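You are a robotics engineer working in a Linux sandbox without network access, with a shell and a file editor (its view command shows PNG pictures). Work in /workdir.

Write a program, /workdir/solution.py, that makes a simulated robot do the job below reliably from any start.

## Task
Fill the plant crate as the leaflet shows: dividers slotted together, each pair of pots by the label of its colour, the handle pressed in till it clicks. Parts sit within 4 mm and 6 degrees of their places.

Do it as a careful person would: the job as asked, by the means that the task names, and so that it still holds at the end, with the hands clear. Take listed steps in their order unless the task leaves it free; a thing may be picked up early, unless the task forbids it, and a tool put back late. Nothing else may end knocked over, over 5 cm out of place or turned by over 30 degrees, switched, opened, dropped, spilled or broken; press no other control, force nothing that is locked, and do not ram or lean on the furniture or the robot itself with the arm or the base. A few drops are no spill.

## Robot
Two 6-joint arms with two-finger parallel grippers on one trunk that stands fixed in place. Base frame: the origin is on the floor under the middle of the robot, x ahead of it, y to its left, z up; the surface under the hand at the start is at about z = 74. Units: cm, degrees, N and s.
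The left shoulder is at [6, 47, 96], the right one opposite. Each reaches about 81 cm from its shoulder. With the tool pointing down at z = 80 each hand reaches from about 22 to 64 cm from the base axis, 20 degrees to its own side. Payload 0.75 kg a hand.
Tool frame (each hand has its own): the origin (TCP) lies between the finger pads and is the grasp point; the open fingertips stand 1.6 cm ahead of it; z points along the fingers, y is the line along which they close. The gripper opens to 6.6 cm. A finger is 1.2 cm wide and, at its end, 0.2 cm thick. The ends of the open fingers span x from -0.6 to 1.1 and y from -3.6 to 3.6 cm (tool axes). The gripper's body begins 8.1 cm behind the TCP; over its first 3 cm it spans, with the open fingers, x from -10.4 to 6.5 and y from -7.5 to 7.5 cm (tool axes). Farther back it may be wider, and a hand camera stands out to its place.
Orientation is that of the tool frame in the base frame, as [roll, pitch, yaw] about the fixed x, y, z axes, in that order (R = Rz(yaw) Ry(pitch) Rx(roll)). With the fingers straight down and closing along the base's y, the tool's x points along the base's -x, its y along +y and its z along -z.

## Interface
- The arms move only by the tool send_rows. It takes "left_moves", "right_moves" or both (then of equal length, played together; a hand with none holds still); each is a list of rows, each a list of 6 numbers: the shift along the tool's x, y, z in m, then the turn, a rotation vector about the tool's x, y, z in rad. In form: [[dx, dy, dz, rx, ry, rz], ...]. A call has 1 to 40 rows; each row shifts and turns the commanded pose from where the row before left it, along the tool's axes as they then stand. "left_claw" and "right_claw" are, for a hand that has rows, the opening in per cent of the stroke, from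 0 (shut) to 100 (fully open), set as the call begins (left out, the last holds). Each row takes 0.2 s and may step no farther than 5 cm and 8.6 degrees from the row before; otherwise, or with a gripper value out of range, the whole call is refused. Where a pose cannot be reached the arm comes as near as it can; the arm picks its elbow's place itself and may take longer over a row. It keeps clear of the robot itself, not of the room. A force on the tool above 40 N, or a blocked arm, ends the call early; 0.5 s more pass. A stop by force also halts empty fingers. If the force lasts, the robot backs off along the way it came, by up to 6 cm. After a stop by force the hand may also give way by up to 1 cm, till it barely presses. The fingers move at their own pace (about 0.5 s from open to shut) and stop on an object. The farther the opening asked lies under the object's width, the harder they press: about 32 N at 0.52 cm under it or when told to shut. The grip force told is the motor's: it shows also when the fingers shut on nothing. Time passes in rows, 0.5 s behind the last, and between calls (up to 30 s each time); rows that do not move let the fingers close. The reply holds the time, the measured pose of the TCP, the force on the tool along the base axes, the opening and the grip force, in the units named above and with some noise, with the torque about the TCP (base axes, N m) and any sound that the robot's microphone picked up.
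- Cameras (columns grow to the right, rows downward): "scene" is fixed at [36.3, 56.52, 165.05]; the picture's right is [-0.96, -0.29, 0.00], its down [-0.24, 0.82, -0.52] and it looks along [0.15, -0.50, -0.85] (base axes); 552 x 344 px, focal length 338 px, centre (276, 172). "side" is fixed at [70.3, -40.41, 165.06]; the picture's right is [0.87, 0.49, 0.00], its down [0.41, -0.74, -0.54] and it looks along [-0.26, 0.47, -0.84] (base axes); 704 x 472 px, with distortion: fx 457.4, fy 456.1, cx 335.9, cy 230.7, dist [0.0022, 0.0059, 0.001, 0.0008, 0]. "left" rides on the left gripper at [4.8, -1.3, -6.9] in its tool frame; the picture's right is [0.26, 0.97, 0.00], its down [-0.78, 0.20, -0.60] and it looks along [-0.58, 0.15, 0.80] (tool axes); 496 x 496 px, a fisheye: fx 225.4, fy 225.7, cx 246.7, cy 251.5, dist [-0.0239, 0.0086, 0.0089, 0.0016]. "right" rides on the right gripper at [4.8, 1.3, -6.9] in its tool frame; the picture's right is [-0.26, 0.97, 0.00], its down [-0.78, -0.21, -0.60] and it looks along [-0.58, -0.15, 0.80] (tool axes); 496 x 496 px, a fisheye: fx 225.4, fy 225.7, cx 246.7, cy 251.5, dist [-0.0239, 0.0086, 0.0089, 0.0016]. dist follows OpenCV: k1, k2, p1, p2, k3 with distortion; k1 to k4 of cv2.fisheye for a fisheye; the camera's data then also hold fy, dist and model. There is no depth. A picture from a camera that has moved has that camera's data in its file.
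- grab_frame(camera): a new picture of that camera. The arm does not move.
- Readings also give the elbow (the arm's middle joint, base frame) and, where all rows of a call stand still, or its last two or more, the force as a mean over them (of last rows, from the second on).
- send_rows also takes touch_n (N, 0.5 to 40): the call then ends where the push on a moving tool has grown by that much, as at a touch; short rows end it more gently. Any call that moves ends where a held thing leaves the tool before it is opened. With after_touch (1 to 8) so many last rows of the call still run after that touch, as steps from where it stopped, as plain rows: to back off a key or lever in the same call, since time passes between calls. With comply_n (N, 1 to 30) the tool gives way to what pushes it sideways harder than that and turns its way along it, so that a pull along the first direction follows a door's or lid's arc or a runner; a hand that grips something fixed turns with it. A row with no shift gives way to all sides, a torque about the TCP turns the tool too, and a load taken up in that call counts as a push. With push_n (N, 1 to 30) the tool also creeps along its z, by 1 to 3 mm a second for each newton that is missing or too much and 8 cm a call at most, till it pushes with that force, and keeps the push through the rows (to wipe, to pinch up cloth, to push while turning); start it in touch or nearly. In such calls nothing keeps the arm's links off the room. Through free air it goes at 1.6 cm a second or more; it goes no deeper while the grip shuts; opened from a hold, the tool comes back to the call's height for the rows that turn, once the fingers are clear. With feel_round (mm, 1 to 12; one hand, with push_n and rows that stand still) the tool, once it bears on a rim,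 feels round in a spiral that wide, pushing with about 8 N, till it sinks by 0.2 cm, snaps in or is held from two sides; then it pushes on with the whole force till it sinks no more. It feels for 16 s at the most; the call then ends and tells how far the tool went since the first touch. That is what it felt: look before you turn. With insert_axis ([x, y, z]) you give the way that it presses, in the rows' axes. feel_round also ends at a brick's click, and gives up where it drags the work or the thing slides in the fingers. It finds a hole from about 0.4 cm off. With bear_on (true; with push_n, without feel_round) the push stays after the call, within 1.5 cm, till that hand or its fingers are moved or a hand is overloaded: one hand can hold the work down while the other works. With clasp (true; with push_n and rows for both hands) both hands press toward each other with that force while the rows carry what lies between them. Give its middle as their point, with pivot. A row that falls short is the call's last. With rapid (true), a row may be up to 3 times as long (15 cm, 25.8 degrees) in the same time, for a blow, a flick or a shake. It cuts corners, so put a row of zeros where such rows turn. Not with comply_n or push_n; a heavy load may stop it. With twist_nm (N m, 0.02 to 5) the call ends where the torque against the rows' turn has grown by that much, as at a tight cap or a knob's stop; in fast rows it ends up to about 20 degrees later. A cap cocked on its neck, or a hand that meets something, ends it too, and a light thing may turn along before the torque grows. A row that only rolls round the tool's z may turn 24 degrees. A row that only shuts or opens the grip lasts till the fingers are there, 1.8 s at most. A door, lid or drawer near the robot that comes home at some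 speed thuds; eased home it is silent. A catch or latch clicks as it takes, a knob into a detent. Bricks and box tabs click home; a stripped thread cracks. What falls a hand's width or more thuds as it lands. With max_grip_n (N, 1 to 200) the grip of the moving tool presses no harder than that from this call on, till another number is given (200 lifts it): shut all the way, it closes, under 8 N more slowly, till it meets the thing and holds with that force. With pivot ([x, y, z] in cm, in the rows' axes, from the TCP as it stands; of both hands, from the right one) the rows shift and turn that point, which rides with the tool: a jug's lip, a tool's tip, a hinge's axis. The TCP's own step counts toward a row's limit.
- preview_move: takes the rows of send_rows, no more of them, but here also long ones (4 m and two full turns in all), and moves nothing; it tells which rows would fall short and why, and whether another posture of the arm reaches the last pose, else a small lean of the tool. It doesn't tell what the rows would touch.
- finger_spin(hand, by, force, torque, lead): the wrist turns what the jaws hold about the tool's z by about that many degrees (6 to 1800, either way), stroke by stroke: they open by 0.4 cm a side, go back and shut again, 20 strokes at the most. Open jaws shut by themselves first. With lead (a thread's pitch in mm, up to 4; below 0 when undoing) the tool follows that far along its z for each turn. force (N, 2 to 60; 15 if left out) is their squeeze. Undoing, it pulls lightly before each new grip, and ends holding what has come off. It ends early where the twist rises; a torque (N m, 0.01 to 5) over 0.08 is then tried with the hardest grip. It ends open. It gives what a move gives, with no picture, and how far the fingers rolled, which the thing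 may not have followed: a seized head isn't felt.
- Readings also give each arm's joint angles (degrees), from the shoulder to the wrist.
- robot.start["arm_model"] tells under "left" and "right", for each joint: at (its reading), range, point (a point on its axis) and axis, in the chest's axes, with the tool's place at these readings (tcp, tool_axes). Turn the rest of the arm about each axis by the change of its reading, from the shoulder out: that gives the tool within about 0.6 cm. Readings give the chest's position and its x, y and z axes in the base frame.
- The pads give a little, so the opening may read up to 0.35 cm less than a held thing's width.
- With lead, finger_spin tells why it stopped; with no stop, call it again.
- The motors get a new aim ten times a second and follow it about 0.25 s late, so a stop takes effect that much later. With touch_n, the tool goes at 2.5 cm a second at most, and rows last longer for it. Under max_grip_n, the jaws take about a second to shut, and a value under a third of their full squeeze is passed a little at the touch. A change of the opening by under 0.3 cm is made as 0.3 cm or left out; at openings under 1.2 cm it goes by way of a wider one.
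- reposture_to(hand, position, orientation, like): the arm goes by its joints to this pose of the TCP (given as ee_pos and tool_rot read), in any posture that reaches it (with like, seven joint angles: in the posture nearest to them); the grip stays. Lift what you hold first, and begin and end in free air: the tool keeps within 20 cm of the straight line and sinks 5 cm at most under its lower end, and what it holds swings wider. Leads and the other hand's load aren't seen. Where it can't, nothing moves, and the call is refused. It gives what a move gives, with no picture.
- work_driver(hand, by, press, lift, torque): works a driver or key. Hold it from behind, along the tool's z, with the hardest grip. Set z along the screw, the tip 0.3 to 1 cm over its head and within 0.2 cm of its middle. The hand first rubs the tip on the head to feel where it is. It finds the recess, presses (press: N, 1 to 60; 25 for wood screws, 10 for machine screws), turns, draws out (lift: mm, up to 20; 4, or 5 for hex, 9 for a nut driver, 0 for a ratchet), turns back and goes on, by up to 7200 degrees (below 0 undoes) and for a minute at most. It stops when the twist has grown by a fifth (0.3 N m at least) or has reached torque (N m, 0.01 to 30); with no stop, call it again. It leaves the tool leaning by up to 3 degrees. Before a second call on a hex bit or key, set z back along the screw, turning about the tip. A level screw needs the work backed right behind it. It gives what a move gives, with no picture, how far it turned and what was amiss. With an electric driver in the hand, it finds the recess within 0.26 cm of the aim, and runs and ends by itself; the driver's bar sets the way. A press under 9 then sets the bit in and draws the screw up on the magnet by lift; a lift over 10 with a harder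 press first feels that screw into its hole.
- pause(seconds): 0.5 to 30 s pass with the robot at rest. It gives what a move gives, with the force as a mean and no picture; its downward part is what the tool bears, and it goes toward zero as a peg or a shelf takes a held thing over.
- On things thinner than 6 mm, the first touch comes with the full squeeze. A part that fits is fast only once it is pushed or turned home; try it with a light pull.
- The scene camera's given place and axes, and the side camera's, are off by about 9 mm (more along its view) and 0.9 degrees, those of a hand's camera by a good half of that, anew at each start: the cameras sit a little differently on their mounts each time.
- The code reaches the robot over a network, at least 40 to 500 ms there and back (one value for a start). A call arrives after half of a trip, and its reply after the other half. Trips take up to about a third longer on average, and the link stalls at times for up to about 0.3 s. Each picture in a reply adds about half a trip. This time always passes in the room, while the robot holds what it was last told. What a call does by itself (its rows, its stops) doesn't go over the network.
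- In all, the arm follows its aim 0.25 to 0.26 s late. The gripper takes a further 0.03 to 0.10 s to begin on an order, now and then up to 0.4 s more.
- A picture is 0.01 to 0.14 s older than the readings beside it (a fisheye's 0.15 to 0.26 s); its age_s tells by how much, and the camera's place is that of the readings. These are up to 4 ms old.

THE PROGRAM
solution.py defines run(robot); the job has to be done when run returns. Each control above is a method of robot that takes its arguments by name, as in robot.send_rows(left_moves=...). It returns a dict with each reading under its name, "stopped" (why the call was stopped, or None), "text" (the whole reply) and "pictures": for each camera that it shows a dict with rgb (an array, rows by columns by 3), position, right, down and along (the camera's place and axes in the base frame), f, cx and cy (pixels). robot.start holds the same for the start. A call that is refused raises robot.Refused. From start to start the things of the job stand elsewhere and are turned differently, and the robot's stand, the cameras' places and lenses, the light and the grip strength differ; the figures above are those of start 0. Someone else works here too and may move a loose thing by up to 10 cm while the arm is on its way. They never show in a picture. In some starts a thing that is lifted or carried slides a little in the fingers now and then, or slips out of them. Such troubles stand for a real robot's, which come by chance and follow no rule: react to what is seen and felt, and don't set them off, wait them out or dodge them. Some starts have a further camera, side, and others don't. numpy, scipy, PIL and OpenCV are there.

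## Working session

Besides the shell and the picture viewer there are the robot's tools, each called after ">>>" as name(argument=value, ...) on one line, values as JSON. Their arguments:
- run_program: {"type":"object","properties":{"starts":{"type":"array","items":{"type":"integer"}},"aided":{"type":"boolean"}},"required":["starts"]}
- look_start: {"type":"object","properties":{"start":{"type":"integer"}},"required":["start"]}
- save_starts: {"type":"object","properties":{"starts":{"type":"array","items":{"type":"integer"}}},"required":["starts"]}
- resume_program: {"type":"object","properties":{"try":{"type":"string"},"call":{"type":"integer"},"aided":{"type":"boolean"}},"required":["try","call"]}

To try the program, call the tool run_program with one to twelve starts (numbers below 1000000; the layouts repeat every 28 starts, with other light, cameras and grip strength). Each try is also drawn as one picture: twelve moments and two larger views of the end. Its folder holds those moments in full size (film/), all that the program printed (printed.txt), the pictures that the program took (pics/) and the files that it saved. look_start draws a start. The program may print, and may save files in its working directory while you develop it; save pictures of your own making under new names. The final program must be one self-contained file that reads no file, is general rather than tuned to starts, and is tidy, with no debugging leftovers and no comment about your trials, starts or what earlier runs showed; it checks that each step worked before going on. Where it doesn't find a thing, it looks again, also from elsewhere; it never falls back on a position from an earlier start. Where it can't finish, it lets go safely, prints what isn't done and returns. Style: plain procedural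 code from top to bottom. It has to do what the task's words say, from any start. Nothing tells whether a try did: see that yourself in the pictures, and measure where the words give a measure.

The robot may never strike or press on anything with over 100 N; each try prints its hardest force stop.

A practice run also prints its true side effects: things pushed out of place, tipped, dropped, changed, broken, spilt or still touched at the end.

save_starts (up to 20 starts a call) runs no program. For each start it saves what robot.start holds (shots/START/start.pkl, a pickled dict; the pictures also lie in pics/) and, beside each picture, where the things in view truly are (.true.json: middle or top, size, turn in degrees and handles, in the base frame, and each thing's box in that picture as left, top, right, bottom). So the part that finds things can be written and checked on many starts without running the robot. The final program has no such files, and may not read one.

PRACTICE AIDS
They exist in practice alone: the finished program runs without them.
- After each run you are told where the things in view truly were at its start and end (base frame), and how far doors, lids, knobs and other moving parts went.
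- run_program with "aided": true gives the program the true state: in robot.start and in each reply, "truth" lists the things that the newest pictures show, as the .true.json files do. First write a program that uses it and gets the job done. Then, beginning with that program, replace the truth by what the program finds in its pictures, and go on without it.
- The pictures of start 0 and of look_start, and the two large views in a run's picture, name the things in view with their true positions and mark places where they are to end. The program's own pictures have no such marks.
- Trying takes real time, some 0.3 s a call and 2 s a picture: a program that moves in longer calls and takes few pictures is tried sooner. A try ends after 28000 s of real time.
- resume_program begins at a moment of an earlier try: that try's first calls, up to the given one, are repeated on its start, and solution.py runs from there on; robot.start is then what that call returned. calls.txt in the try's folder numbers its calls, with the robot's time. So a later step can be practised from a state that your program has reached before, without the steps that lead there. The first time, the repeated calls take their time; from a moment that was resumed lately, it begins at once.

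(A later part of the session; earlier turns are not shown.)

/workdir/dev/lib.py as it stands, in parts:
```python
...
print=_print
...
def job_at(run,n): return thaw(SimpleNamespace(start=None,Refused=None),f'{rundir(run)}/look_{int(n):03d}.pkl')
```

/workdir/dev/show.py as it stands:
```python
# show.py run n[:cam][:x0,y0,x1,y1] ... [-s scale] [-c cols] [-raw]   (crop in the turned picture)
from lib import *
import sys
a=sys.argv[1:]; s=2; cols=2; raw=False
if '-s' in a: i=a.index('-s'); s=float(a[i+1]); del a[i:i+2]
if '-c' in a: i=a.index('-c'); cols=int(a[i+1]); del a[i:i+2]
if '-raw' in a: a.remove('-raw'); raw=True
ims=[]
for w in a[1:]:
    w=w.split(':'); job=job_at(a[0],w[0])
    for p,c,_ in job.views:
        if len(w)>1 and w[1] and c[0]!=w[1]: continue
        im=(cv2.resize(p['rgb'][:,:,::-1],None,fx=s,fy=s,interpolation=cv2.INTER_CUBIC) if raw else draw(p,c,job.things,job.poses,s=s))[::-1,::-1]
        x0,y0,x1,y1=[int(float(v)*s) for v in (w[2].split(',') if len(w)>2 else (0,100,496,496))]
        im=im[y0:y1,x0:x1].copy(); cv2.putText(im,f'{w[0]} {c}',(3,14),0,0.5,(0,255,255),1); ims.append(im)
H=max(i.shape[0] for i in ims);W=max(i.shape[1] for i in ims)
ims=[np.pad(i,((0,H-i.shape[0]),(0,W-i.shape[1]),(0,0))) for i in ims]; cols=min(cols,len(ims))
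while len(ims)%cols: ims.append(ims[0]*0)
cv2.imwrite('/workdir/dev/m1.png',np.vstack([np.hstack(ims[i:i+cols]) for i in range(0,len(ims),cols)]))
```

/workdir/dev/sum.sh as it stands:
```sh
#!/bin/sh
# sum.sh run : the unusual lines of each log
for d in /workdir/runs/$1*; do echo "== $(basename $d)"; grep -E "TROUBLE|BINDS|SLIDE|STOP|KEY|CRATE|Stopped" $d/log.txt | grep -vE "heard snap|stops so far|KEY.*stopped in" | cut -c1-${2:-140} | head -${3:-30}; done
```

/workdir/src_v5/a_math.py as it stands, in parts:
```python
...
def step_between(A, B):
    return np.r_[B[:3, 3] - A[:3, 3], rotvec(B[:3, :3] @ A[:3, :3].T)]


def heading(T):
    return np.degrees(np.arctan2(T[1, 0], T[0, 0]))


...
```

>>> run_program(starts=[14,26,6,8,0,1,2,3,5,7], aided=true)

```text
start 14: the program ran to its end; ended at 517 s after 301 calls; force stops 0; side effects: none; picture: runs/042_start14/film.png
truly, at the start (base frame, cm): short divider middle [44.5, 28.3, 76.8], turned -90.0 degrees; short divider middle [48.5, 28.3, 76.8], turned -90.0 degrees; long divider middle [52.5, 28.3, 76.8], turned -90.0 degrees; potted purple pup middle [50.7, -25.0, 78.3], turned -54.0 degrees; potted purple pup middle [34.6, -27.2, 78.3], turned 32.0 degrees; purple label middle [36.5, 20.8, 79.8], turned -90.0 degrees; potted green pup middle [36.0, -17.0, 78.3], turned 112.0 degrees; potted green pup middle [59.0, -30.8, 78.3], turned -20.0 degrees; green label middle [36.5, 35.8, 79.8], turned -90.0 degrees; potted yellow pup middle [41.6, -46.4, 76.2], turned 4.0 degrees; potted yellow pup middle [58.2, -39.2, 78.3], turned 51.0 degrees; yellow label middle [36.5, 28.3, 79.8], turned -90.0 degrees; crate handle middle [60.3, 28.3, 82.4], turned -90.0 degrees; blue potting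 board middle [47.5, -0.2, 76.1], turned -90.0 degrees; plant crate middle [52.0, -0.2, 77.1], turned -90.0 degrees
truly, at the end (base frame, cm): short divider middle [38.2, -0.6, 77.1], turned 0.0 degrees; short divider middle [38.2, 6.0, 77.1], turned 0.0 degrees; long divider middle [38.2, 2.6, 77.1], turned -90.0 degrees; potted purple pup middle [35.0, 9.5, 78.9], turned -18.0 degrees; potted purple pup middle [41.6, 9.5, 78.9], turned 57.0 degrees; purple label middle [45.2, 9.3, 80.1], turned -90.0 degrees; potted green pup middle [41.5, 2.8, 78.9], turned 122.0 degrees; potted green pup middle [34.9, 2.8, 78.9], turned 23.0 degrees; green label middle [45.1, 2.7, 80.1], turned -90.0 degrees; potted yellow pup middle [41.5, -3.8, 78.9], turned 83.0 degrees; potted yellow pup middle [34.8, -3.7, 78.9], turned 100.0 degrees; yellow label middle [45.1, -3.9, 80.1], turned -90.0 degrees; crate handle middle [38.2, 2.7, 83.6], turned -90.0 degrees; plant crate middle [38.2, 2.7, 77.1], turned -90.0 degrees; blue potting board middle [47.5, -0.2, 76.1], turned -90.0 degrees

start 26: the program ran to its end; ended at 584 s after 330 calls; force stops 0; side effects: none; picture: runs/042_start26/film.png
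truly, at the start (base frame, cm): short divider middle [44.5, 33.3, 76.8], turned -90.0 degrees; short divider middle [48.5, 33.3, 76.8], turned -90.0 degrees; long divider middle [52.5, 33.3, 76.8], turned -90.0 degrees; potted purple pup middle [54.7, -23.3, 78.3], turned -176.0 degrees; potted purple pup middle [45.7, -41.1, 76.2], turned 178.0 degrees; purple label middle [36.5, 25.8, 79.8], turned -90.0 degrees; potted green pup middle [37.0, 1.3, 78.3], turned 110.0 degrees; potted green pup middle [53.7, -32.2, 78.3], turned -94.0 degrees; green label middle [36.5, 40.8, 79.8], turned -90.0 degrees; potted yellow pup middle [34.6, -32.2, 78.3], turned -71.0 degrees; potted yellow pup middle [34.5, -19.3, 78.3], turned -12.0 degrees; yellow label middle [36.5, 33.3, 79.8], turned -90.0 degrees; crate handle middle [60.3, 33.3, 82.4], turned -90.0 degrees; blue potting board middle [47.5, 4.8, 76.1], turned -90.0 degrees; plant crate middle [52.0, 4.8, 77.1], turned -90.0 degrees
truly, at the end (base frame, cm): short divider middle [37.8, -1.3, 77.1], turned 4.0 degrees; short divider middle [37.4, 5.3, 77.1], turned 4.0 degrees; long divider middle [37.6, 1.9, 77.1], turned -86.0 degrees; potted purple pup middle [40.6, 9.0, 78.9], turned -144.0 degrees; potted purple pup middle [34.0, 8.5, 78.9], turned -90.0 degrees; purple label middle [44.0, 9.1, 80.1], turned -86.0 degrees; potted green pup middle [40.9, 2.3, 78.9], turned 107.0 degrees; potted green pup middle [34.3, 1.9, 78.9], turned -51.0 degrees; green label middle [44.6, 2.5, 80.1], turned -86.0 degrees; potted yellow pup middle [41.3, -4.3, 78.9], turned -48.0 degrees; potted yellow pup middle [34.9, -4.7, 78.9], turned 0.0 degrees; yellow label middle [45.0, -4.0, 80.1], turned -86.0 degrees; crate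 handle middle [37.6, 2.0, 83.6], turned -86.0 degrees; plant crate middle [37.6, 2.0, 77.1], turned -86.0 degrees; blue potting board middle [47.5, 4.8, 76.1], turned -90.0 degrees

start 6: the program ran to its end; ended at 574 s after 329 calls; force stops 0; side effects: none; picture: runs/042_start6/film.png
truly, at the start (base frame, cm): short divider middle [44.5, 33.3, 76.8], turned -90.0 degrees; short divider middle [48.5, 33.3, 76.8], turned -90.0 degrees; long divider middle [52.5, 33.3, 76.8], turned -90.0 degrees; potted purple pup middle [49.6, -29.3, 78.3], turned 1.0 degrees; potted purple pup middle [44.0, -37.1, 78.3], turned -140.0 degrees; purple label middle [36.5, 25.8, 79.8], turned -90.0 degrees; potted green pup middle [52.0, -15.1, 78.3], turned 25.0 degrees; potted green pup middle [60.1, -27.7, 78.3], turned 108.0 degrees; green label middle [36.5, 40.8, 79.8], turned -90.0 degrees; potted yellow pup middle [38.8, -19.9, 78.3], turned -54.0 degrees; potted yellow pup middle [31.7, -11.5, 78.3], turned 156.0 degrees; yellow label middle [36.5, 33.3, 79.8], turned -90.0 degrees; crate handle middle [60.3, 33.3, 82.4], turned -90.0 degrees; blue potting board middle [47.5, 4.8, 76.1], turned -90.0 degrees; plant crate middle [52.0, 4.8, 77.1], turned -90.0 degrees
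truly, at the end (base frame, cm): short divider middle [38.0, -0.2, 77.1], turned 4.0 degrees; short divider middle [37.5, 6.4, 77.1], turned 4.0 degrees; long divider middle [37.8, 3.0, 77.1], turned -86.0 degrees; potted purple pup middle [40.6, 9.8, 78.9], turned 38.0 degrees; potted purple pup middle [34.0, 9.4, 78.9], turned -90.0 degrees; purple label middle [44.2, 10.1, 80.1], turned -86.0 degrees; potted green pup middle [34.6, 2.9, 78.9], turned 51.0 degrees; potted green pup middle [40.9, 3.2, 78.9], turned 140.0 degrees; green label middle [44.7, 3.6, 80.1], turned -86.0 degrees; potted yellow pup middle [41.6, -3.1, 78.9], turned -43.0 degrees; potted yellow pup middle [35.1, -3.6, 78.9], turned 158.0 degrees; yellow label middle [45.1, -3.0, 80.1], turned -86.0 degrees; crate handle middle [37.8, 3.1, 83.6], turned -86.0 degrees; plant crate middle [37.8, 3.1, 77.1], turned -86.0 degrees; blue potting board middle [47.5, 4.8, 76.1], turned -90.0 degrees

start 8: the program ran to its end; ended at 524 s after 330 calls; force stops 0; side effects: none; picture: runs/042_start8/film.png
truly, at the start (base frame, cm): short divider middle [44.5, 33.3, 76.8], turned -90.0 degrees; short divider middle [48.5, 33.3, 76.8], turned -90.0 degrees; long divider middle [52.5, 33.3, 76.8], turned -90.0 degrees; potted purple pup middle [54.8, -24.1, 78.3], turned -84.0 degrees; potted purple pup middle [31.7, -15.7, 78.3], turned -135.0 degrees; purple label middle [36.5, 25.8, 79.8], turned -90.0 degrees; potted green pup middle [37.7, -34.1, 78.3], turned 28.0 degrees; potted green pup middle [51.5, -32.2, 78.3], turned -90.0 degrees; green label middle [36.5, 40.8, 79.8], turned -90.0 degrees; potted yellow pup middle [39.6, -7.7, 78.3], turned 63.0 degrees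; potted yellow pup middle [43.7, -25.2, 78.3], turned -52.0 degrees; yellow label middle [36.5, 33.3, 79.8], turned -90.0 degrees; crate handle middle [60.3, 33.3, 82.4], turned -90.0 degrees; plant crate middle [52.0, 4.8, 77.1], turned -90.0 degrees; blue potting board middle [47.5, 4.8, 76.1], turned -90.0 degrees
truly, at the end (base frame, cm): short divider middle [38.8, -0.7, 77.1], turned 4.0 degrees; short divider middle [38.3, 5.9, 77.1], turned 4.0 degrees; long divider middle [38.5, 2.6, 77.1], turned -86.0 degrees; potted purple pup middle [41.4, 9.5, 78.9], turned -51.0 degrees; potted purple pup middle [34.8, 9.1, 78.9], turned -111.0 degrees; purple label middle [45.0, 9.7, 80.1], turned -86.0 degrees; potted green pup middle [41.8, 2.9, 78.9], turned 62.0 degrees; potted green pup middle [35.3, 2.5, 78.9], turned -48.0 degrees; green label middle [45.4, 3.1, 80.1], turned -86.0 degrees; potted yellow pup middle [42.3, -3.6, 78.9], turned 64.0 degrees; potted yellow pup middle [35.8, -4.1, 78.9], turned -27.0 degrees; yellow label middle [45.9, -3.4, 80.1], turned -86.0 degrees; crate handle middle [38.5, 2.6, 83.6], turned -86.0 degrees; plant crate middle [38.5, 2.6, 77.1], turned -86.0 degrees; blue potting board middle [47.5, 4.8, 76.1], turned -90.0 degrees

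start 0: the program ran to its end; ended at 534 s after 263 calls; force stops 0; side effects: none; picture: runs/042_start0/film.png
truly, at the start (base frame, cm): short divider middle [44.5, 33.3, 76.8], turned -90.0 degrees; short divider middle [48.5, 33.3, 76.8], turned -90.0 degrees; long divider middle [52.5, 33.3, 76.8], turned -90.0 degrees; potted purple pup middle [58.3, -21.3, 78.3], turned 169.0 degrees; potted purple pup middle [38.8, -33.4, 78.3], turned -112.0 degrees; purple label middle [36.5, 25.8, 79.8], turned -90.0 degrees; potted green pup middle [35.6, 2.8, 78.3], turned 161.0 degrees; potted green pup middle [52.1, -30.1, 78.3], turned -109.0 degrees; green label middle [36.5, 40.8, 79.8], turned -90.0 degrees; potted yellow pup middle [34.3, -11.2, 78.3], turned -84.0 degrees; potted yellow pup middle [48.0, -14.1, 78.3], turned 111.0 degrees; yellow label middle [36.5, 33.3, 79.8], turned -90.0 degrees; crate handle middle [60.3, 33.3, 82.4], turned -90.0 degrees; blue potting board middle [47.5, 4.8, 76.1], turned -90.0 degrees; plant crate middle [52.0, 4.8, 77.1], turned -90.0 degrees
truly, at the end (base frame, cm): short divider middle [35.3, -1.1, 77.1], turned -6.0 degrees; short divider middle [36.1, 5.5, 77.1], turned -6.0 degrees; long divider middle [35.7, 2.2, 77.1], turned -96.0 degrees; potted purple pup middle [33.1, 9.2, 78.9], turned -159.0 degrees; potted purple pup middle [39.7, 8.6, 78.9], turned -83.0 degrees; purple label middle [36.5, 25.8, 79.8], turned -90.0 degrees; potted green pup middle [39.1, 2.0, 78.9], turned 150.0 degrees; potted green pup middle [48.3, -3.3, 78.3], turned 86.0 degrees; green label middle [36.5, 40.8, 79.8], turned -90.0 degrees; potted yellow pup middle [35.7, -17.3, 78.3], turned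 -91.0 degrees; potted yellow pup middle [48.0, -14.1, 78.3], turned 111.0 degrees; yellow label middle [36.5, 33.3, 79.8], turned -90.0 degrees; crate handle middle [60.3, 33.3, 82.4], turned -90.0 degrees; plant crate middle [35.7, 2.2, 77.1], turned -96.0 degrees; blue potting board middle [47.5, 4.8, 76.1], turned -90.0 degrees; crate leaflet middle [84.0, 0.7, 87.3], turned -102.0 degrees
Stopped, as the fingers missed the pot 2. Not done: green pot, yellow pot, yellow pot, centring the pots, yellow label, green label, purple label, handle, pressing the handle home.

start 1: the program ran to its end; ended at 477 s after 290 calls; force stops 0; side effects: none; picture: runs/042_start1/film.png
truly, at the start (base frame, cm): short divider middle [39.5, 23.3, 76.8], turned -90.0 degrees; short divider middle [43.5, 23.3, 76.8], turned -90.0 degrees; long divider middle [47.5, 23.3, 76.8], turned -90.0 degrees; potted purple pup middle [53.9, -30.8, 78.3], turned 114.0 degrees; potted purple pup middle [38.1, -38.3, 78.3], turned -124.0 degrees; purple label middle [31.5, 15.8, 79.8], turned -90.0 degrees; potted green pup middle [33.8, -31.6, 78.3], turned 90.0 degrees; potted green pup middle [46.1, -35.6, 78.3], turned -158.0 degrees; green label middle [31.5, 30.8, 79.8], turned -90.0 degrees; potted yellow pup middle [27.8, -17.0, 78.3], turned -141.0 degrees; potted yellow pup middle [27.7, -26.1, 78.3], turned -11.0 degrees; yellow label middle [31.5, 23.3, 79.8], turned -90.0 degrees; crate handle middle [55.3, 23.3, 82.4], turned -90.0 degrees; blue potting board middle [42.5, -5.2, 76.1], turned -90.0 degrees; plant crate middle [47.0, -5.2, 77.1], turned -90.0 degrees
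truly, at the end (base frame, cm): short divider middle [35.9, -1.4, 77.1], turned 0.0 degrees; short divider middle [35.9, 5.2, 77.1], turned 0.0 degrees; long divider middle [35.9, 1.9, 77.1], turned -90.0 degrees; potted purple pup middle [39.3, 8.7, 78.9], turned 155.0 degrees; potted purple pup middle [32.3, 8.6, 78.9], turned -74.0 degrees; purple label middle [42.9, 8.6, 80.1], turned -90.0 degrees; potted green pup middle [39.1, 2.0, 78.9], turned 118.0 degrees; potted green pup middle [32.4, 2.0, 78.9], turned -111.0 degrees; green label middle [42.8, 2.0, 80.1], turned -90.0 degrees; potted yellow pup middle [39.2, -4.7, 78.9], turned -143.0 degrees; potted yellow pup middle [32.7, -4.5, 78.9], turned 3.0 degrees; yellow label middle [42.9, -4.6, 80.1], turned -90.0 degrees; crate handle middle [35.9, 1.9, 83.6], turned -90.0 degrees; plant crate middle [35.9, 1.9, 77.1], turned -90.0 degrees; blue potting board middle [42.5, -5.2, 76.1], turned -90.0 degrees; crate leaflet middle [73.9, -9.9, 87.3], turned -93.0 degrees

start 2: the program ran to its end; ended at 435 s after 228 calls; force stops 2, the hardest at 48 N; side effects: none; picture: runs/042_start2/film.png
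truly, at the start (base frame, cm): short divider middle [44.5, 33.3, 76.8], turned -90.0 degrees; short divider middle [48.5, 33.3, 76.8], turned -90.0 degrees; long divider middle [52.5, 33.3, 76.8], turned -90.0 degrees; potted purple pup middle [60.8, -25.2, 78.3], turned -14.0 degrees; potted purple pup middle [36.8, -37.8, 78.3], turned 46.0 degrees; purple label middle [36.5, 25.8, 79.8], turned -90.0 degrees; potted green pup middle [37.4, -17.7, 78.3], turned 175.0 degrees; potted green pup middle [49.0, -22.1, 78.3], turned -179.0 degrees; green label middle [36.5, 40.8, 79.8], turned -90.0 degrees; potted yellow pup middle [57.9, -34.4, 78.3], turned -10.0 degrees; potted yellow pup middle [33.2, -9.2, 78.3], turned -173.0 degrees; yellow label middle [36.5, 33.3, 79.8], turned -90.0 degrees; crate handle middle [60.3, 33.3, 82.4], turned -90.0 degrees; blue potting board middle [47.5, 4.8, 76.1], turned -90.0 degrees; plant crate middle [52.0, 4.8, 77.1], turned -90.0 degrees
truly, at the end (base frame, cm): short divider middle [38.8, -0.8, 77.1], turned 4.0 degrees; short divider middle [38.4, 5.8, 77.1], turned 4.0 degrees; long divider middle [38.6, 2.6, 77.1], turned -86.0 degrees; potted purple pup middle [35.0, 8.9, 78.9], turned 28.0 degrees; potted purple pup middle [41.5, 9.6, 78.9], turned 87.0 degrees; purple label middle [36.5, 25.8, 79.8], turned -90.0 degrees; potted green pup middle [38.9, -27.0, 78.3], turned 137.0 degrees; potted green pup middle [42.0, 2.8, 78.9], turned -154.0 degrees; green label middle [36.5, 40.8, 79.8], turned -90.0 degrees; potted yellow pup middle [57.9, -34.4, 78.3], turned -10.0 degrees; potted yellow pup middle [41.1, -16.8, 78.3], turned 173.0 degrees; yellow label middle [36.5, 33.3, 79.8], turned -90.0 degrees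; crate handle middle [60.3, 33.3, 82.4], turned -90.0 degrees; blue potting board middle [47.5, 4.8, 76.1], turned -90.0 degrees; plant crate middle [38.6, 2.5, 77.1], turned -86.0 degrees
Stopped, as not all six pots are to be seen. Not done: green pot, yellow pot, yellow pot, centring the pots, yellow label, green label, purple label, handle, pressing the handle home.

start 3: the program ran to its end; ended at 563 s after 353 calls; force stops 0; side effects: none; picture: runs/042_start3/film.png
truly, at the start (base frame, cm): short divider middle [49.5, 28.3, 76.8], turned -90.0 degrees; short divider middle [53.5, 28.3, 76.8], turned -90.0 degrees; long divider middle [57.5, 28.3, 76.8], turned -90.0 degrees; potted purple pup middle [56.5, -28.7, 78.3], turned -90.0 degrees; potted purple pup middle [62.9, -42.1, 78.3], turned -112.0 degrees; purple label middle [41.5, 20.8, 79.8], turned -90.0 degrees; potted green pup middle [51.1, -38.3, 78.3], turned -12.0 degrees; potted green pup middle [64.3, -29.1, 78.3], turned -67.0 degrees; green label middle [41.5, 35.8, 79.8], turned -90.0 degrees; potted yellow pup middle [41.5, -32.5, 78.3], turned 58.0 degrees; potted yellow pup middle [40.2, -20.9, 78.3], turned -131.0 degrees; yellow label middle [41.5, 28.3, 79.8], turned -90.0 degrees; crate handle middle [65.3, 28.3, 82.4], turned -90.0 degrees; blue potting board middle [52.5, -0.2, 76.1], turned -90.0 degrees; plant crate middle [57.0, -0.2, 77.1], turned -90.0 degrees
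truly, at the end (base frame, cm): short divider middle [43.6, -0.2, 77.1], turned 12.0 degrees; short divider middle [42.3, 6.2, 77.1], turned 12.0 degrees; long divider middle [42.9, 2.9, 77.1], turned -78.0 degrees; potted purple pup middle [38.6, 8.8, 78.9], turned -49.0 degrees; potted purple pup middle [45.0, 10.3, 78.9], turned -62.0 degrees; purple label middle [48.4, 10.9, 80.1], turned -78.0 degrees; potted green pup middle [46.4, 3.7, 78.9], turned 29.0 degrees; potted green pup middle [39.8, 2.4, 78.9], turned -26.0 degrees; green label middle [49.7, 4.5, 80.1], turned -78.0 degrees; potted yellow pup middle [47.7, -2.6, 78.9], turned 84.0 degrees; potted yellow pup middle [41.1, -4.0, 78.9], turned -109.0 degrees; yellow label middle [51.1, -2.0, 80.1], turned -78.0 degrees; crate handle middle [43.0, 3.0, 83.6], turned -78.0 degrees; plant crate middle [43.0, 3.0, 77.1], turned -78.0 degrees; blue potting board middle [52.5, -0.2, 76.1], turned -90.0 degrees

start 5: the program ran to its end; ended at 588 s after 351 calls; force stops 0; side effects: none; picture: runs/042_start5/film.png
truly, at the start (base frame, cm): short divider middle [49.5, 28.3, 76.8], turned -90.0 degrees; short divider middle [53.5, 28.3, 76.8], turned -90.0 degrees; long divider middle [57.5, 28.3, 76.8], turned -90.0 degrees; potted purple pup middle [54.6, -27.7, 78.3], turned 51.0 degrees; potted purple pup middle [37.1, -10.7, 78.3], turned -10.0 degrees; purple label middle [41.5, 20.8, 79.8], turned -90.0 degrees; potted green pup middle [40.0, -1.2, 78.3], turned -165.0 degrees; potted green pup middle [64.6, -37.3, 78.3], turned 116.0 degrees; green label middle [41.5, 35.8, 79.8], turned -90.0 degrees; potted yellow pup middle [36.8, -31.1, 78.3], turned -7.0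 degrees; potted yellow pup middle [49.5, -37.1, 78.3], turned 103.0 degrees; yellow label middle [41.5, 28.3, 79.8], turned -90.0 degrees; crate handle middle [65.3, 28.3, 82.4], turned -90.0 degrees; blue potting board middle [52.5, -0.2, 76.1], turned -90.0 degrees; plant crate middle [57.0, -0.2, 77.1], turned -90.0 degrees
truly, at the end (base frame, cm): short divider middle [43.6, -0.5, 77.1], turned 10.0 degrees; short divider middle [42.6, 6.0, 77.1], turned 9.0 degrees; long divider middle [43.1, 2.7, 77.1], turned -80.0 degrees; potted purple pup middle [38.9, 8.8, 78.9], turned 89.0 degrees; potted purple pup middle [45.4, 9.8, 78.9], turned -5.0 degrees; purple label middle [48.8, 10.4, 80.1], turned -80.0 degrees; potted green pup middle [46.5, 3.4, 78.9], turned -167.0 degrees; potted green pup middle [39.9, 2.3, 78.9], turned 163.0 degrees; green label middle [49.9, 3.9, 80.1], turned -80.0 degrees; potted yellow pup middle [47.6, -3.2, 78.9], turned 13.0 degrees; potted yellow pup middle [41.1, -4.2, 78.9], turned 141.0 degrees; yellow label middle [51.0, -2.6, 80.1], turned -80.0 degrees; crate handle middle [43.1, 2.7, 83.6], turned -81.0 degrees; plant crate middle [43.1, 2.7, 77.1], turned -80.0 degrees; blue potting board middle [52.5, -0.2, 76.1], turned -90.0 degrees

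start 7: the program ran to its end; ended at 579 s after 350 calls; force stops 0; side effects: none; picture: runs/042_start7/film.png
truly, at the start (base frame, cm): short divider middle [39.5, 33.3, 76.8], turned -90.0 degrees; short divider middle [43.5, 33.3, 76.8], turned -90.0 degrees; long divider middle [47.5, 33.3, 76.8], turned -90.0 degrees; potted purple pup middle [51.7, -32.7, 78.3], turned -151.0 degrees; potted purple pup middle [38.2, -27.4, 78.3], turned -177.0 degrees; purple label middle [31.5, 25.8, 79.8], turned -90.0 degrees; potted green pup middle [33.1, 15.1, 78.3], turned -13.0 degrees; potted green pup middle [52.5, -21.7, 78.3], turned -96.0 degrees; green label middle [31.5, 40.8, 79.8], turned -90.0 degrees; potted yellow pup middle [29.7, -23.8, 78.3], turned -144.0 degrees; potted yellow pup middle [42.0, -16.7, 78.3], turned 25.0 degrees; yellow label middle [31.5, 33.3, 79.8], turned -90.0 degrees; crate handle middle [55.3, 33.3, 82.4], turned -90.0 degrees; blue potting board middle [42.5, 4.8, 76.1], turned -90.0 degrees; plant crate middle [47.0, 4.8, 77.1], turned -90.0 degrees
truly, at the end (base frame, cm): short divider middle [37.6, -1.0, 77.1], turned 1.0 degrees; short divider middle [37.5, 5.6, 77.1], turned 1.0 degrees; long divider middle [37.5, 2.2, 77.1], turned -89.0 degrees; potted purple pup middle [40.8, 9.0, 78.9], turned -111.0 degrees; potted purple pup middle [34.2, 8.9, 78.9], turned -115.0 degrees; purple label middle [44.4, 9.0, 80.1], turned -89.0 degrees; potted green pup middle [34.3, 2.2, 78.9], turned -4.0 degrees; potted green pup middle [40.9, 2.4, 78.9], turned -69.0 degrees; green label middle [44.4, 2.4, 80.1], turned -89.0 degrees; potted yellow pup middle [41.1, -4.2, 78.9], turned -137.0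 degrees; potted yellow pup middle [34.4, -4.1, 78.9], turned 42.0 degrees; yellow label middle [44.5, -4.2, 80.1], turned -89.0 degrees; crate handle middle [37.5, 2.3, 83.6], turned -89.0 degrees; plant crate middle [37.5, 2.3, 77.1], turned -89.0 degrees; blue potting board middle [42.5, 4.8, 76.1], turned -90.0 degrees; crate leaflet middle [76.9, 12.8, 87.3], turned -103.0 degrees
```

```bash
cd /workdir; dev/sum.sh 042 130 14; awk '/STEP 8/{p=1} p' runs/042_start0/log.txt | cut -c1-170 | head -70
```

```text
== 042_start0
   SLIDE first short divider [-0.05  1.28  0.35] [-0.18  4.75  0.01]
TROUBLE 160 the pot 2 is not where it was
TROUBLE 203 a pot doesn't go into its cell
   SLIDE pot 2 [ 0.26  0.28 -0.18] [-0.07 -3.5   0.  ]
TROUBLE 227 the fingers missed the pot 2
TROUBLE 244 the fingers missed the pot 2
TROUBLE 261 the fingers missed the pot 2
Stopped, as the fingers missed the pot 2. Not done: green pot, yellow pot, yellow pot, centring the pots, yellow label, green labe
== 042_start1
   CRATE? 21 53 [ 0.09 -0.03  0.   -0.   -0.    0.28]
== 042_start14
   SLIDE pot 5 [ 2.61 -0.    0.48] [ 0.01  0.16 -0.  ]
== 042_start2
  STOP 19 stopped in row 15 (right hand): the force on the tool passed its limit at 48 N (the readings are from after the stop); t
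TROUBLE 19 the right hand has met something on its way
  STOP 22 stopped in row 4 (right hand): the force on the tool passed its limit at 40 N (the readings are from after the stop); th
TROUBLE 152 the pot 1 is not where it was
TROUBLE 172 not all six pots are to be seen
TROUBLE 190 not all six pots are to be seen
TROUBLE 208 not all six pots are to be seen
TROUBLE 226 not all six pots are to be seen
Stopped, as not all six pots are to be seen. Not done: green pot, yellow pot, yellow pot, centring the pots, yellow label, green l
== 042_start26
  STOP 148 stopped in row 5 (right hand): the held thing left the tool; the commanded pose is now the measured one
TROUBLE 148 the pot 6 slipped out of the fingers
== 042_start3
   SLIDE long divider [-0.19  1.18  1.21] [0.29 4.2  0.32]
  STOP 150 stopped in row 6 (right hand): the held thing left the tool; the commanded pose is now the measured one
TROUBLE 150 the pot 3 slipped out of the fingers
TROUBLE 183 a pot stands off the middle of its cell
TROUBLE 199 the pot 5 is not where it was
TROUBLE 215 a pot stands off the middle of its cell
TROUBLE 228 a pot stands off the middle of its cell
   SLIDE label 1 [0.08 0.17 4.29] [-0.19  0.67 -0.12]
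== 042_start5
   SLIDE second short divider [ 0.09 -1.13 -1.29] [-0.27 -3.64 -0.2 ]
   SLIDE handle [ 0.39 -0.14 -1.75] [3.42 0.05 0.5 ]
== 042_start6
   SLIDE pot 4 [-0.91  0.39 -2.83] [-0.07  0.32  0.01]
  STOP 163 stopped in row 5 (right hand): the held thing left the tool; the commanded pose is now the measured one
TROUBLE 163 the pot 1 slipped out of the fingers
TROUBLE 205 a pot stands off the middle of its cell
== 042_start7
TROUBLE 137 a pot stands off the middle of its cell
TROUBLE 150 a pot stands off the middle of its cell
TROUBLE 192 a pot stands off the middle of its cell
   SLIDE handle [-0.22  0.09 -0.19] [-2.57 -0.7  -0.37]
== 042_start8
   SLIDE pot 6 [0.34 0.14 4.95] [ 0.06  0.1  -0.01]
TROUBLE 141 a pot stands off the middle of its cell
   SLIDE handle [ 0.37  0.29 -2.71] [-0.63  2.31 -0.27]
   SLIDE handle [ 0.29 -0.17 -0.92] [ 3.15 -0.25  0.25]
STEP 8 green pot checkpoint 158
   TRUTH [3.3 0. ] est [1.36 0.82] true [2.02 1.65] | [-3.3  6.6] est [0.47 0.47] true [0.67 0.33] | [3.3 6.6] est [-0.08  0.97] true [-0.31  1.67]
  look 160 r:board 21/23 r:pot 0/76
TROUBLE 160 the pot 2 is not where it was
checkpoint 160
   TRUTH [3.3 0. ] est [1.36 0.82] true [2.02 1.65] | [-3.3  6.6] est [0.47 0.47] true [0.67 0.33] | [3.3 6.6] est [-0.08  0.97] true [-0.31  1.67]
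  look 162 r:board 27/30 r:crate 13/13
  pot? [ 10. -31.] 0.66 0.81 [ 12.67 -30.05   2.02] 0.42 0.18
pot 2 [ 14.75 -29.47   1.62] 0.18 [ 0. 92.  0.]
  look 164 r:board 168/206 r:crate 32/40 r:pot 57/77
   grasp miss [ 1.08 -2.41  0.82 -0.85 -0.82  1.92]
   gap 4.46
  look 170 r:board 36/37 r:crate 4/4 r:pot 44/112
  look 173 r:board 112/196 r:pot 34/112
  look 178 r:board 24/26
  pot? [ 12. -27.] 0.75 0.94 [ 11.91 -27.67   2.22] 0.34 1.0
pot 2 [ 11.91 -27.67   0.02] 1.0 [ 0. 91.  0.]
  look 180 r:board 16/17 r:pot 63/74
   grasp miss [-1.76  0.45 -3.1  -0.5   0.    1.71]
   gap 4.44
  look 186 r:board 9/9 r:pot 50/67
  look 188 r:board 168/238 r:crate 152/173 r:pot 50/67
  look 193 r:board 152/219 r:crate 105/119 r:pot 31/40
   pot over [-14.97   4.18   0.46]
  look 198 r:board 155/222 r:crate 105/121 r:pot 32/51
   pot over [-14.39   3.57   0.4 ]
  look 203 r:board 150/219 r:crate 118/124 r:pot 32/50
   pot over [-16.26   2.48   0.26]
TROUBLE 203 a pot doesn't go into its cell
checkpoint 203
   TRUTH [3.3 0. ] est [1.36 0.82] true [2.02 1.6 ] | [-3.3  6.6] est [0.47 0.47] true [0.75 0.37] | [3.3 6.6] est [-0.08  0.97] true [-0.23  1.63]
   SLIDE pot 2 [ 0.26  0.28 -0.18] [-0.07 -3.5   0.  ]
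  look 205 r:board 31/33 r:crate 58/58 r:pot 56/66
  look 210 r:board 117/130 r:crate 183/183
  pot? [ 1. -8.] 0.71 0.95 [ 1.01 -7.92  2.22] 0.15 1.0
pot 2 [ 1.01 -7.92  0.02] 1.0 [ 0. 92.  0.]
  look 212 r:board 75/78 r:crate 58/58 r:pot 66/73
  look 217 r:board 75/77 r:crate 59/59 r:pot 66/73
   grasp miss [ -7.7   -9.86 -10.56  -1.     0.47   0.98]
TROUBLE 227 the fingers missed the pot 2
checkpoint 227
   TRUTH [3.3 0. ] est [1.36 0.82] true [1.06 0.08] | [-3.3  6.6] est [0.47 0.47] true [1.84 1.22] | [3.3 6.6] est [-0.08  0.97] true [1.02 0.2 ]
  look 229 r:board 75/77 r:crate 62/62 r:pot 66/74
  look 234 r:board 75/77 r:crate 66/66 r:pot 68/74
   grasp miss [ -9.81  -9.6  -11.25  -0.99   0.53   1.27]
TROUBLE 244 the fingers missed the pot 2
checkpoint 244
   TRUTH [3.3 0. ] est [1.36 0.82] true [1.04 1.27] | [-3.3  6.6] est [0.47 0.47] true [0.41 1.19] | [3.3 6.6] est [-0.08  0.97] true [0.68 1.54]
  look 246 r:board 75/77 r:crate 60/63 r:pot 65/73
  look 251 r:board 74/76 r:crate 68/69 r:pot 69/74
   grasp miss [ -8.    -8.78 -10.97  -0.84   0.53   1.15]
TROUBLE 261 the fingers missed the pot 2
checkpoint 261
   TRUTH [3.3 0. ] est [1.36 0.82] true [1.04 1.27] | [-3.3  6.6] est [0.47 0.47] true [0.41 1.19] | [3.3 6.6] est [-0.08  0.97] true [0.68 1.54]
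Stopped, as the fingers missed the pot 2. Not done: green pot, yellow pot, yellow pot, centring the pots, yellow label, green label, purple label, handle, pressing the ha
```

```bash
cd /workdir; awk '/STEP 8/{p=1} p' runs/042_start2/log.txt | grep -v TRUTH | cut -c1-170 | head -70
```

```text
STEP 8 green pot checkpoint 150
  KEY 151 stops so far 2, the hardest at 48 N
  look 152 r:board 89/94 r:crate 95/100 r:pot 1/73
TROUBLE 152 the pot 1 is not where it was
checkpoint 152
  KEY 153 stops so far 2, the hardest at 48 N
  look 154 r:board 102/106 r:crate 153/160
  pot? [ -7. -22.] 0.6 0.42 [ -4.99 -21.03   2.04] 0.48 0.18
  pot? [ -6. -20.] 0.21 0.48 [ -5.19 -20.68   2.04] 0.57 0.18
  pot? [27. -4.] 0.19 0.41 [32.63 -1.78  0.81] 0.0 0.18
  KEY 155 stops so far 2, the hardest at 48 N
  look 156 r:board 54/55 r:crate 124/132
  pot? [ -7. -22.] 0.44 0.54 [ -6.72 -21.86   2.19] 0.87 1.0
  KEY 157 stops so far 2, the hardest at 48 N
  look 158 r:board 41/42
  KEY 159 stops so far 2, the hardest at 48 N
  look 160 r:board 96/100 r:crate 215/223
  pot? [ -8. -22.] 0.27 0.45 [ -6.81 -21.74   2.19] 0.61 1.0
  pot? [27. -3.] 0.16 0.43 [31.54 -2.69  0.84] 0.0 0.18
  pot? [26. -7.] 0.15 0.66 [30.97 -4.92  0.84] 0.0 0.18
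  KEY 161 stops so far 2, the hardest at 48 N
  KEY 162 stops so far 2, the hardest at 48 N
  look 163 l:board 229/306 l:crate 237/245
  pot? [27. -6.] 0.18 0.47 [31.24 -8.41  0.83] 0.0 0.18
  KEY 164 stops so far 2, the hardest at 48 N
  KEY 165 stops so far 2, the hardest at 48 N
  look 166 r:board 85/93 r:crate 209/210
  pot? [ -7. -22.] 0.49 0.51 [ -5.89 -23.24   2.05] 0.46 0.18
  pot? [ -7. -20.] 0.16 0.43 [ -6.29 -22.34   2.02] 0.75 0.18
  KEY 167 stops so far 2, the hardest at 48 N
  KEY 168 stops so far 2, the hardest at 48 N
  look 169 l:board 256/332 l:crate 67/68
  KEY 170 stops so far 2, the hardest at 48 N
  KEY 171 stops so far 2, the hardest at 48 N
  look 172 r:board 58/61 r:crate 127/135
  pot? [ -7. -22.] 0.52 0.39 [ -5.95 -20.67   2.04] 0.61 0.18
  pot? [ -7. -24.] 0.18 0.42 [ -6.35 -21.47   2.03] 0.84 0.18
TROUBLE 172 not all six pots are to be seen
checkpoint 172
  pot? [ -7. -22.] 0.52 0.39 [ -5.95 -20.67   2.04] 0.61 0.18
  pot? [ -7. -24.] 0.18 0.42 [ -6.35 -21.47   2.03] 0.84 0.18
  KEY 173 stops so far 2, the hardest at 48 N
  look 174 r:board 49/50 r:crate 124/132
  pot? [ -7. -22.] 0.53 0.54 [ -6.74 -21.89   2.19] 0.9 1.0
  KEY 175 stops so far 2, the hardest at 48 N
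  look 176 r:board 41/41
  KEY 177 stops so far 2, the hardest at 48 N
  look 178 r:board 98/102 r:crate 216/223
  pot? [ -7. -22.] 0.35 0.44 [ -6.78 -21.73   2.2 ] 0.75 1.0
  pot? [26. -7.] 0.17 0.58 [31.04 -4.94  0.83] 0.0 0.18
  KEY 179 stops so far 2, the hardest at 48 N
  KEY 180 stops so far 2, the hardest at 48 N
  look 181 l:board 230/307 l:crate 231/240
  pot? [27. -6.] 0.16 0.49 [31.33 -8.51  0.84] 0.0 0.18
  KEY 182 stops so far 2, the hardest at 48 N
  KEY 183 stops so far 2, the hardest at 48 N
  look 184 r:board 87/92 r:crate 209/211
  pot? [ -7. -22.] 0.5 0.49 [ -5.9  -23.24   2.03] 0.45 0.18
  pot? [ -7. -20.] 0.19 0.32 [ -6.36 -22.42   2.03] 0.93 0.18
  KEY 185 stops so far 2, the hardest at 48 N
  KEY 186 stops so far 2, the hardest at 48 N
  look 187 l:board 248/332 l:crate 65/67
  KEY 188 stops so far 2, the hardest at 48 N
  KEY 189 stops so far 2, the hardest at 48 N
  look 190 r:board 58/61 r:crate 120/130
  pot? [ -7. -22.] 0.55 0.39 [ -5.51 -19.46   2.02] 0.27 0.18
  pot? [ -7. -24.] 0.21 0.25 [ -6.42 -21.24   2.02] 0.61 0.18
TROUBLE 190 not all six pots are to be seen
checkpoint 190
  pot? [ -7. -22.] 0.55 0.39 [ -5.51 -19.46   2.02] 0.27 0.18
```

```bash
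cd /workdir; sed -n 1,60p runs/042_start2/log.txt | cut -c1-230; cd dev; python3 show.py 042_2 152 154 156 174 -s 1.5 -c 2
```

```text
left cal 0.9
right cal 0.94
locate left 0 0.85
crate 0.97
locate right 0 0.86
  look 10 l:board 215/282 l:crate 258/266 l:long 285/309 l:handl 89/128 l:first 195/220 l:secon 193/219 l:label 110/135 l:label 121/135 l:label 111/135 r:board 90/132 r:crate 249/268 r:first 144/185 r:secon 33/40 r:label 2/2
label votes [[21.0, 0.0, 0.0], [0.0, 0.0, 18.0], [0.0, 19.0, 0.0]]
STEP 0 finding the kit checkpoint 10
  pot? [-10. -23.] 0.74 0.96 [-10.06 -22.5    2.2 ] 0.27 1.0
  pot? [  9. -38.] 0.68 0.88 [ 10.43 -39.28   2.21] 1.23 1.0
  pot? [-14. -14.] 0.66 1.0 [-14.27 -14.03   2.23] 0.0 1.0
  pot? [  2. -28.] 0.64 0.94 [  1.54 -26.94   2.2 ] 0.91 1.0
  pot? [27. -6.] 0.21 0.3 [31.31 -3.77  0.82] 0.0 0.18
pot 1 [-10.06 -22.5    0.  ] 1.0 [ 0. 93.  0.]
pot 2 [ 10.43 -39.28   0.01] 1.0 [ 0.  0. 78.]
pot 3 [-14.27 -14.03   0.03] 1.0 [ 0.  0. 94.]
pot 4 [  1.54 -26.94  -0.  ] 1.0 [ 0. 86.  0.]
  look 13 r:board 42/49 r:crate 109/127
  pot? [-11. -43.] 0.7 0.96 [-10.84 -42.61   2.2 ] 0.44 1.0
  pot? [ 15. -30.] 0.68 0.88 [ 13.24 -30.06   2.19] 0.92 1.0
pot 5 [-10.84 -42.61   0.  ] 1.0 [84.  0.  0.]
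pot 6 [ 13.25 -30.06  -0.01] 1.0 [90.  0.  0.]
STEP 1 finding the pots checkpoint 13
  look 15 r:board 124/156 r:crate 243/296 r:pot 62/76
   grasp miss [ 1.08 -0.05 -0.94  0.01 -0.05 -0.15]
   gap 4.4
  look 18 r:board 59/76 r:crate 159/236 r:pot 52/61
  STOP 19 stopped in row 15 (right hand): the force on the tool passed its limit at 48 N (the readings are from after the stop); the commanded pose is now the measured one
  KEY 19 stops so far 1, the hardest at 48 N
  KEY 19 stopped in row 15 (right hand) the force on the tool passed its limit at 48 N (the readings are from after the stop); the commanded pose is now the measured one
TROUBLE 19 the right hand has met something on its way
checkpoint 19
  KEY 20 stops so far 1, the hardest at 48 N
  look 21 r:board 29/39 r:pot 12/49
  STOP 22 stopped in row 4 (right hand): the force on the tool passed its limit at 40 N (the readings are from after the stop); the commanded pose is now the measured one
  KEY 22 stops so far 2, the hardest at 48 N
  KEY 22 stopped in row 4 (right hand) the force on the tool passed its limit at 40 N (the readings are from after the stop); the commanded pose is now the measured one
  KEY 23 stops so far 2, the hardest at 48 N
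  KEY 24 stops so far 2, the hardest at 48 N
  KEY 25 stops so far 2, the hardest at 48 N
  look 26 r:board 59/59 r:crate 80/98
  pot? [ -5. -30.] 0.81 0.4 [ -4.59 -30.99   2.2 ] 0.65 1.0
  pot? [ -8. -31.] 0.65 0.92 [ -8.8  -31.83   2.19] 0.37 1.0
pot 3 [ -8.8  -31.83  -0.01] 1.0 [ 0. 12.  0.]
  KEY 27 stops so far 2, the hardest at 48 N
  KEY 28 stops so far 2, the hardest at 48 N
  look 30 l:board 17/18 l:crate 181/190 r:board 46/67 r:crate 244/320
  KEY 31 stops so far 2, the hardest at 48 N
  KEY 32 stops so far 2, the hardest at 48 N
   gap 1.06
  KEY 33 stops so far 2, the hardest at 48 N
  KEY 34 stops so far 2, the hardest at 48 N
  KEY 35 stops so far 2, the hardest at 48 N
  look 37 l:board 37/39 l:crate 185/186 r:board 91/98 r:crate 198/224
crate at [ 0.35  0.21  0.   -0.   -0.    0.01] 0.6093850480086174 0.6363937390679237
STEP 2 bringing the crate within reach checkpoint 37
  KEY 38 stops so far 2, the hardest at 48 N
  look 39 l:board 100/135 l:first 134/150
  KEY 40 stops so far 2, the hardest at 48 N
   grasp miss [ 0.36 -1.   -1.43  0.03 -0.15 -0.13]
```

View /workdir/dev/m1.png

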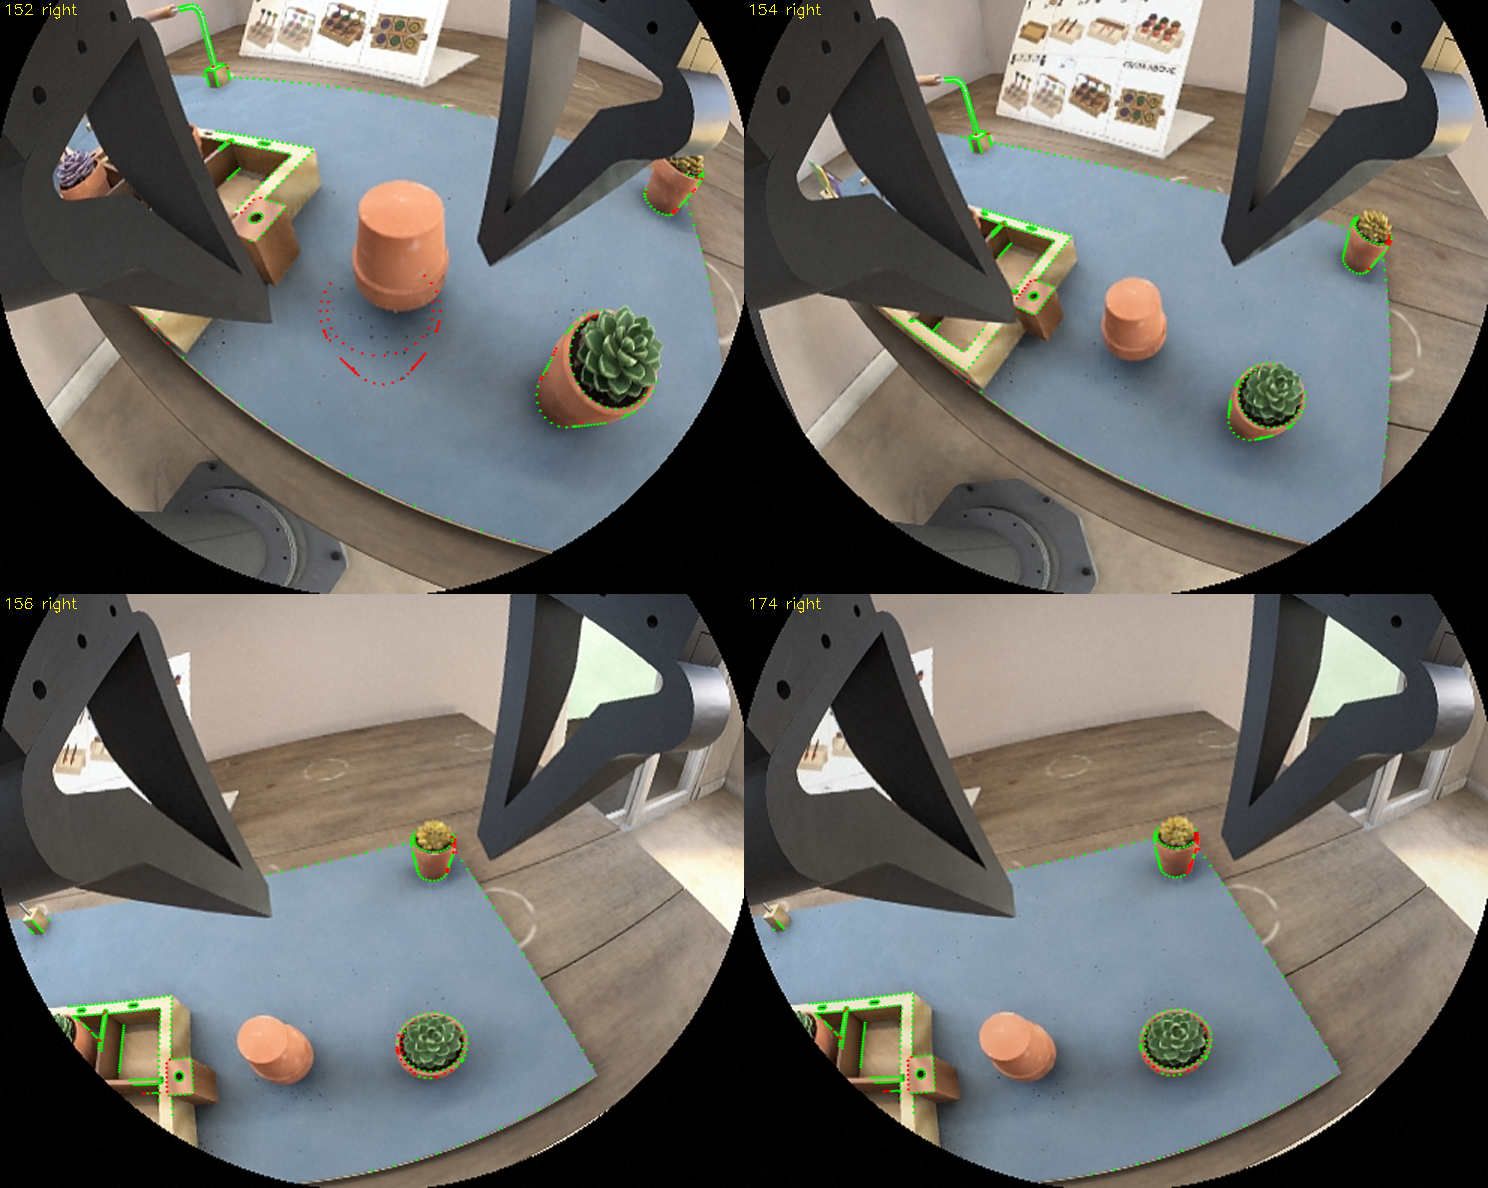

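```bash
cd /workdir; grep -nE "crate at|KEY|STEP|CRATE" runs/042_start0/log.txt | cut -c1-200 | head -30; cd dev; python3 - <<'E'
from lib import *
for n in (37,148,158,160,164,170,173,178,180,186,188,193,203,205,212,217,229):
    try: job=job_at('042_0',n)
    except FileNotFoundError: continue
    L,R=job.hands
    print(n,np.degrees(R.joints).round(),R.read[:3,3].round(1),'cmd-read',step_between(R.read,R.command)*MM,'crate',job.poses['crate'][:2,3],round(heading(job.poses['crate']),1),'trim',np.degrees(R.trim).round(1))
print(np.degrees(R.limits).round().tolist(), L.read[:3,3], np.degrees(L.joints).round())
E
python3 show.py 042_0 160 162 193 217 -s 1.5 -c 2
```

```text
8:STEP 0 finding the kit checkpoint 10
22:STEP 1 finding the pots checkpoint 13
38:crate at [ 0.13  0.31  0.   -0.   -0.    0.41] 0.625647198507422 0.6574218328345588
39:STEP 2 bringing the crate within reach checkpoint 46
55:STEP 3 first short divider checkpoint 69
70:STEP 4 second short divider checkpoint 92
85:STEP 5 long divider checkpoint 115
95:STEP 6 purple pot checkpoint 131
106:STEP 7 purple pot checkpoint 145
117:STEP 8 green pot checkpoint 158
158 [54. 54. 44.  0. 74.  2.] [41.   1.9 85.2] cmd-read [ 2.95  4.04 20.19  1.89 -1.15 -0.04] crate [38.04  2.96] 0.6 trim [-0.1 -0.5  0.1  0.1 -0.1  0. ]
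160 [19. 29. 91.  0. 52.  3.] [ 51.6 -30.9  84.4] cmd-read [ 4.32  2.2  13.31  0.88 -1.47  0.12] crate [38.04  2.96] 0.6 trim [-0.1 -0.4  0.1  0.1 -0.1 -0.1]
164 [ 18.  34.  92.  20.  31. 172.] [ 56.4 -27.4  81.7] cmd-read [ 6.98  2.83 17.08  1.14 -1.38 -2.52] crate [38.11  2.88] 0.3 trim [-0.2 -0.3 -0.1 -0.1 -0.1  0.1]
170 [ 19.  42.  87.  20.  29. 172.] [ 57.9 -26.   77.8] cmd-read [ 7.58  4.59 17.1   1.1  -1.28 -2.59] crate [38.12  2.88] 0.3 trim [ 0.2 -0.1 -0.3 -0.3 -0.1  0.7]
173 [  16.   40.   99.  115.   28. -131.] [ 59.4 -22.7  81.8] cmd-read [ 7.37  2.94 18.45  1.37 -1.2  -2.5 ] crate [38.12  2.88] 0.3 trim [ 0.4 -0.2 -0.2 -0.1 -0.2  0.5]
178 [24. 32. 71. -0. 64.  2.] [ 55.9 -24.6  92.3] cmd-read [ 5.01  2.5  15.89  1.23 -0.96 -2.46] crate [38.12  2.88] 0.3 trim [ 0.4 -0.1 -0.2  0.  -0.2  0.5]
180 [24. 47. 60. -1. 65.  2.] [ 58.2 -23.4  83.7] cmd-read [ 9.63  4.84 22.95  1.7  -1.76 -2.22] crate [38.12  2.88] 0.3 trim [ 0.4  0.1 -0.4  0.  -0.1  0.7]
186 [24. 53. 56. -0. 63.  2.] [ 59.4 -23.1  79.3] cmd-read [ 7.33  4.17 21.33  1.54 -1.11 -2.19] crate [38.12  2.88] 0.3 trim [ 0.1  0.4 -0.7  0.3  0.5  0.7]
188 [60. 44. 67.  0. 61.  1.] [33.4  1.3 82.7] cmd-read [16.31 17.32 25.87  2.36 -0.55 -2.76] crate [38.08  2.89] 0.7 trim [-0.1  0.5 -0.7  0.3  0.7  0.7]
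193 [60. 46. 69.  0. 58.  2.] [33.6  1.2 80.1] cmd-read [17.58 13.78 16.06  1.45 -0.28 -2.28] crate [38.11  2.92] 0.6 trim [-0.7  0.7 -0.7  0.4  0.7  0.7]
203 [60. 47. 67.  0. 60.  2.] [33.7  1.  80.2] cmd-read [18.   14.66 16.81  1.48 -0.22 -2.41] crate [38.13  2.99] 0.7 trim [-0.7  0.7 -0.7  0.4  0.7  0.7]
205 [45. 62. 37.  0. 75.  2.] [48.8 -3.7 80.1] cmd-read [15.3  10.04 25.68  2.09 -0.92 -2.3 ] crate [37.89  2.55] 1.3 trim [-0.7  0.7 -0.7  0.4  0.7  0.7]
212 [45. 51. 54. -0. 69.  2.] [47.  -5.8 82.9] cmd-read [17.32 11.65 28.38  2.58 -1.29 -2.57] crate [37.14  2.16] -1.3 trim [-0.7  0.7 -0.7  0.4  0.7  0.7]
217 [45. 51. 53. -0. 70.  2.] [47.2 -5.5 83. ] cmd-read [15.21  9.44 27.33  2.3  -1.05 -2.49] crate [37.1   2.12] -1.2 trim [-0.6  0.7 -0.7  0.5  0.7  0.7]
229 [45. 51. 53.  0. 69.  2.] [47.  -5.5 82.9] cmd-read [16.08 10.17 27.92  2.22 -1.28 -2.31] crate [36.56  1.99] -4.1 trim [-0.5  0.7 -0.7  0.5  0.7  0.7]
[[-175.0, 175.0], [-104.0, 70.0], [2.0, 178.0], [-175.0, 175.0], [-105.0, 126.0], [-175.0, 175.0]] [39.47 28.79 96.07] [ 25.  -4. 116.   9.  50. -26.]
```

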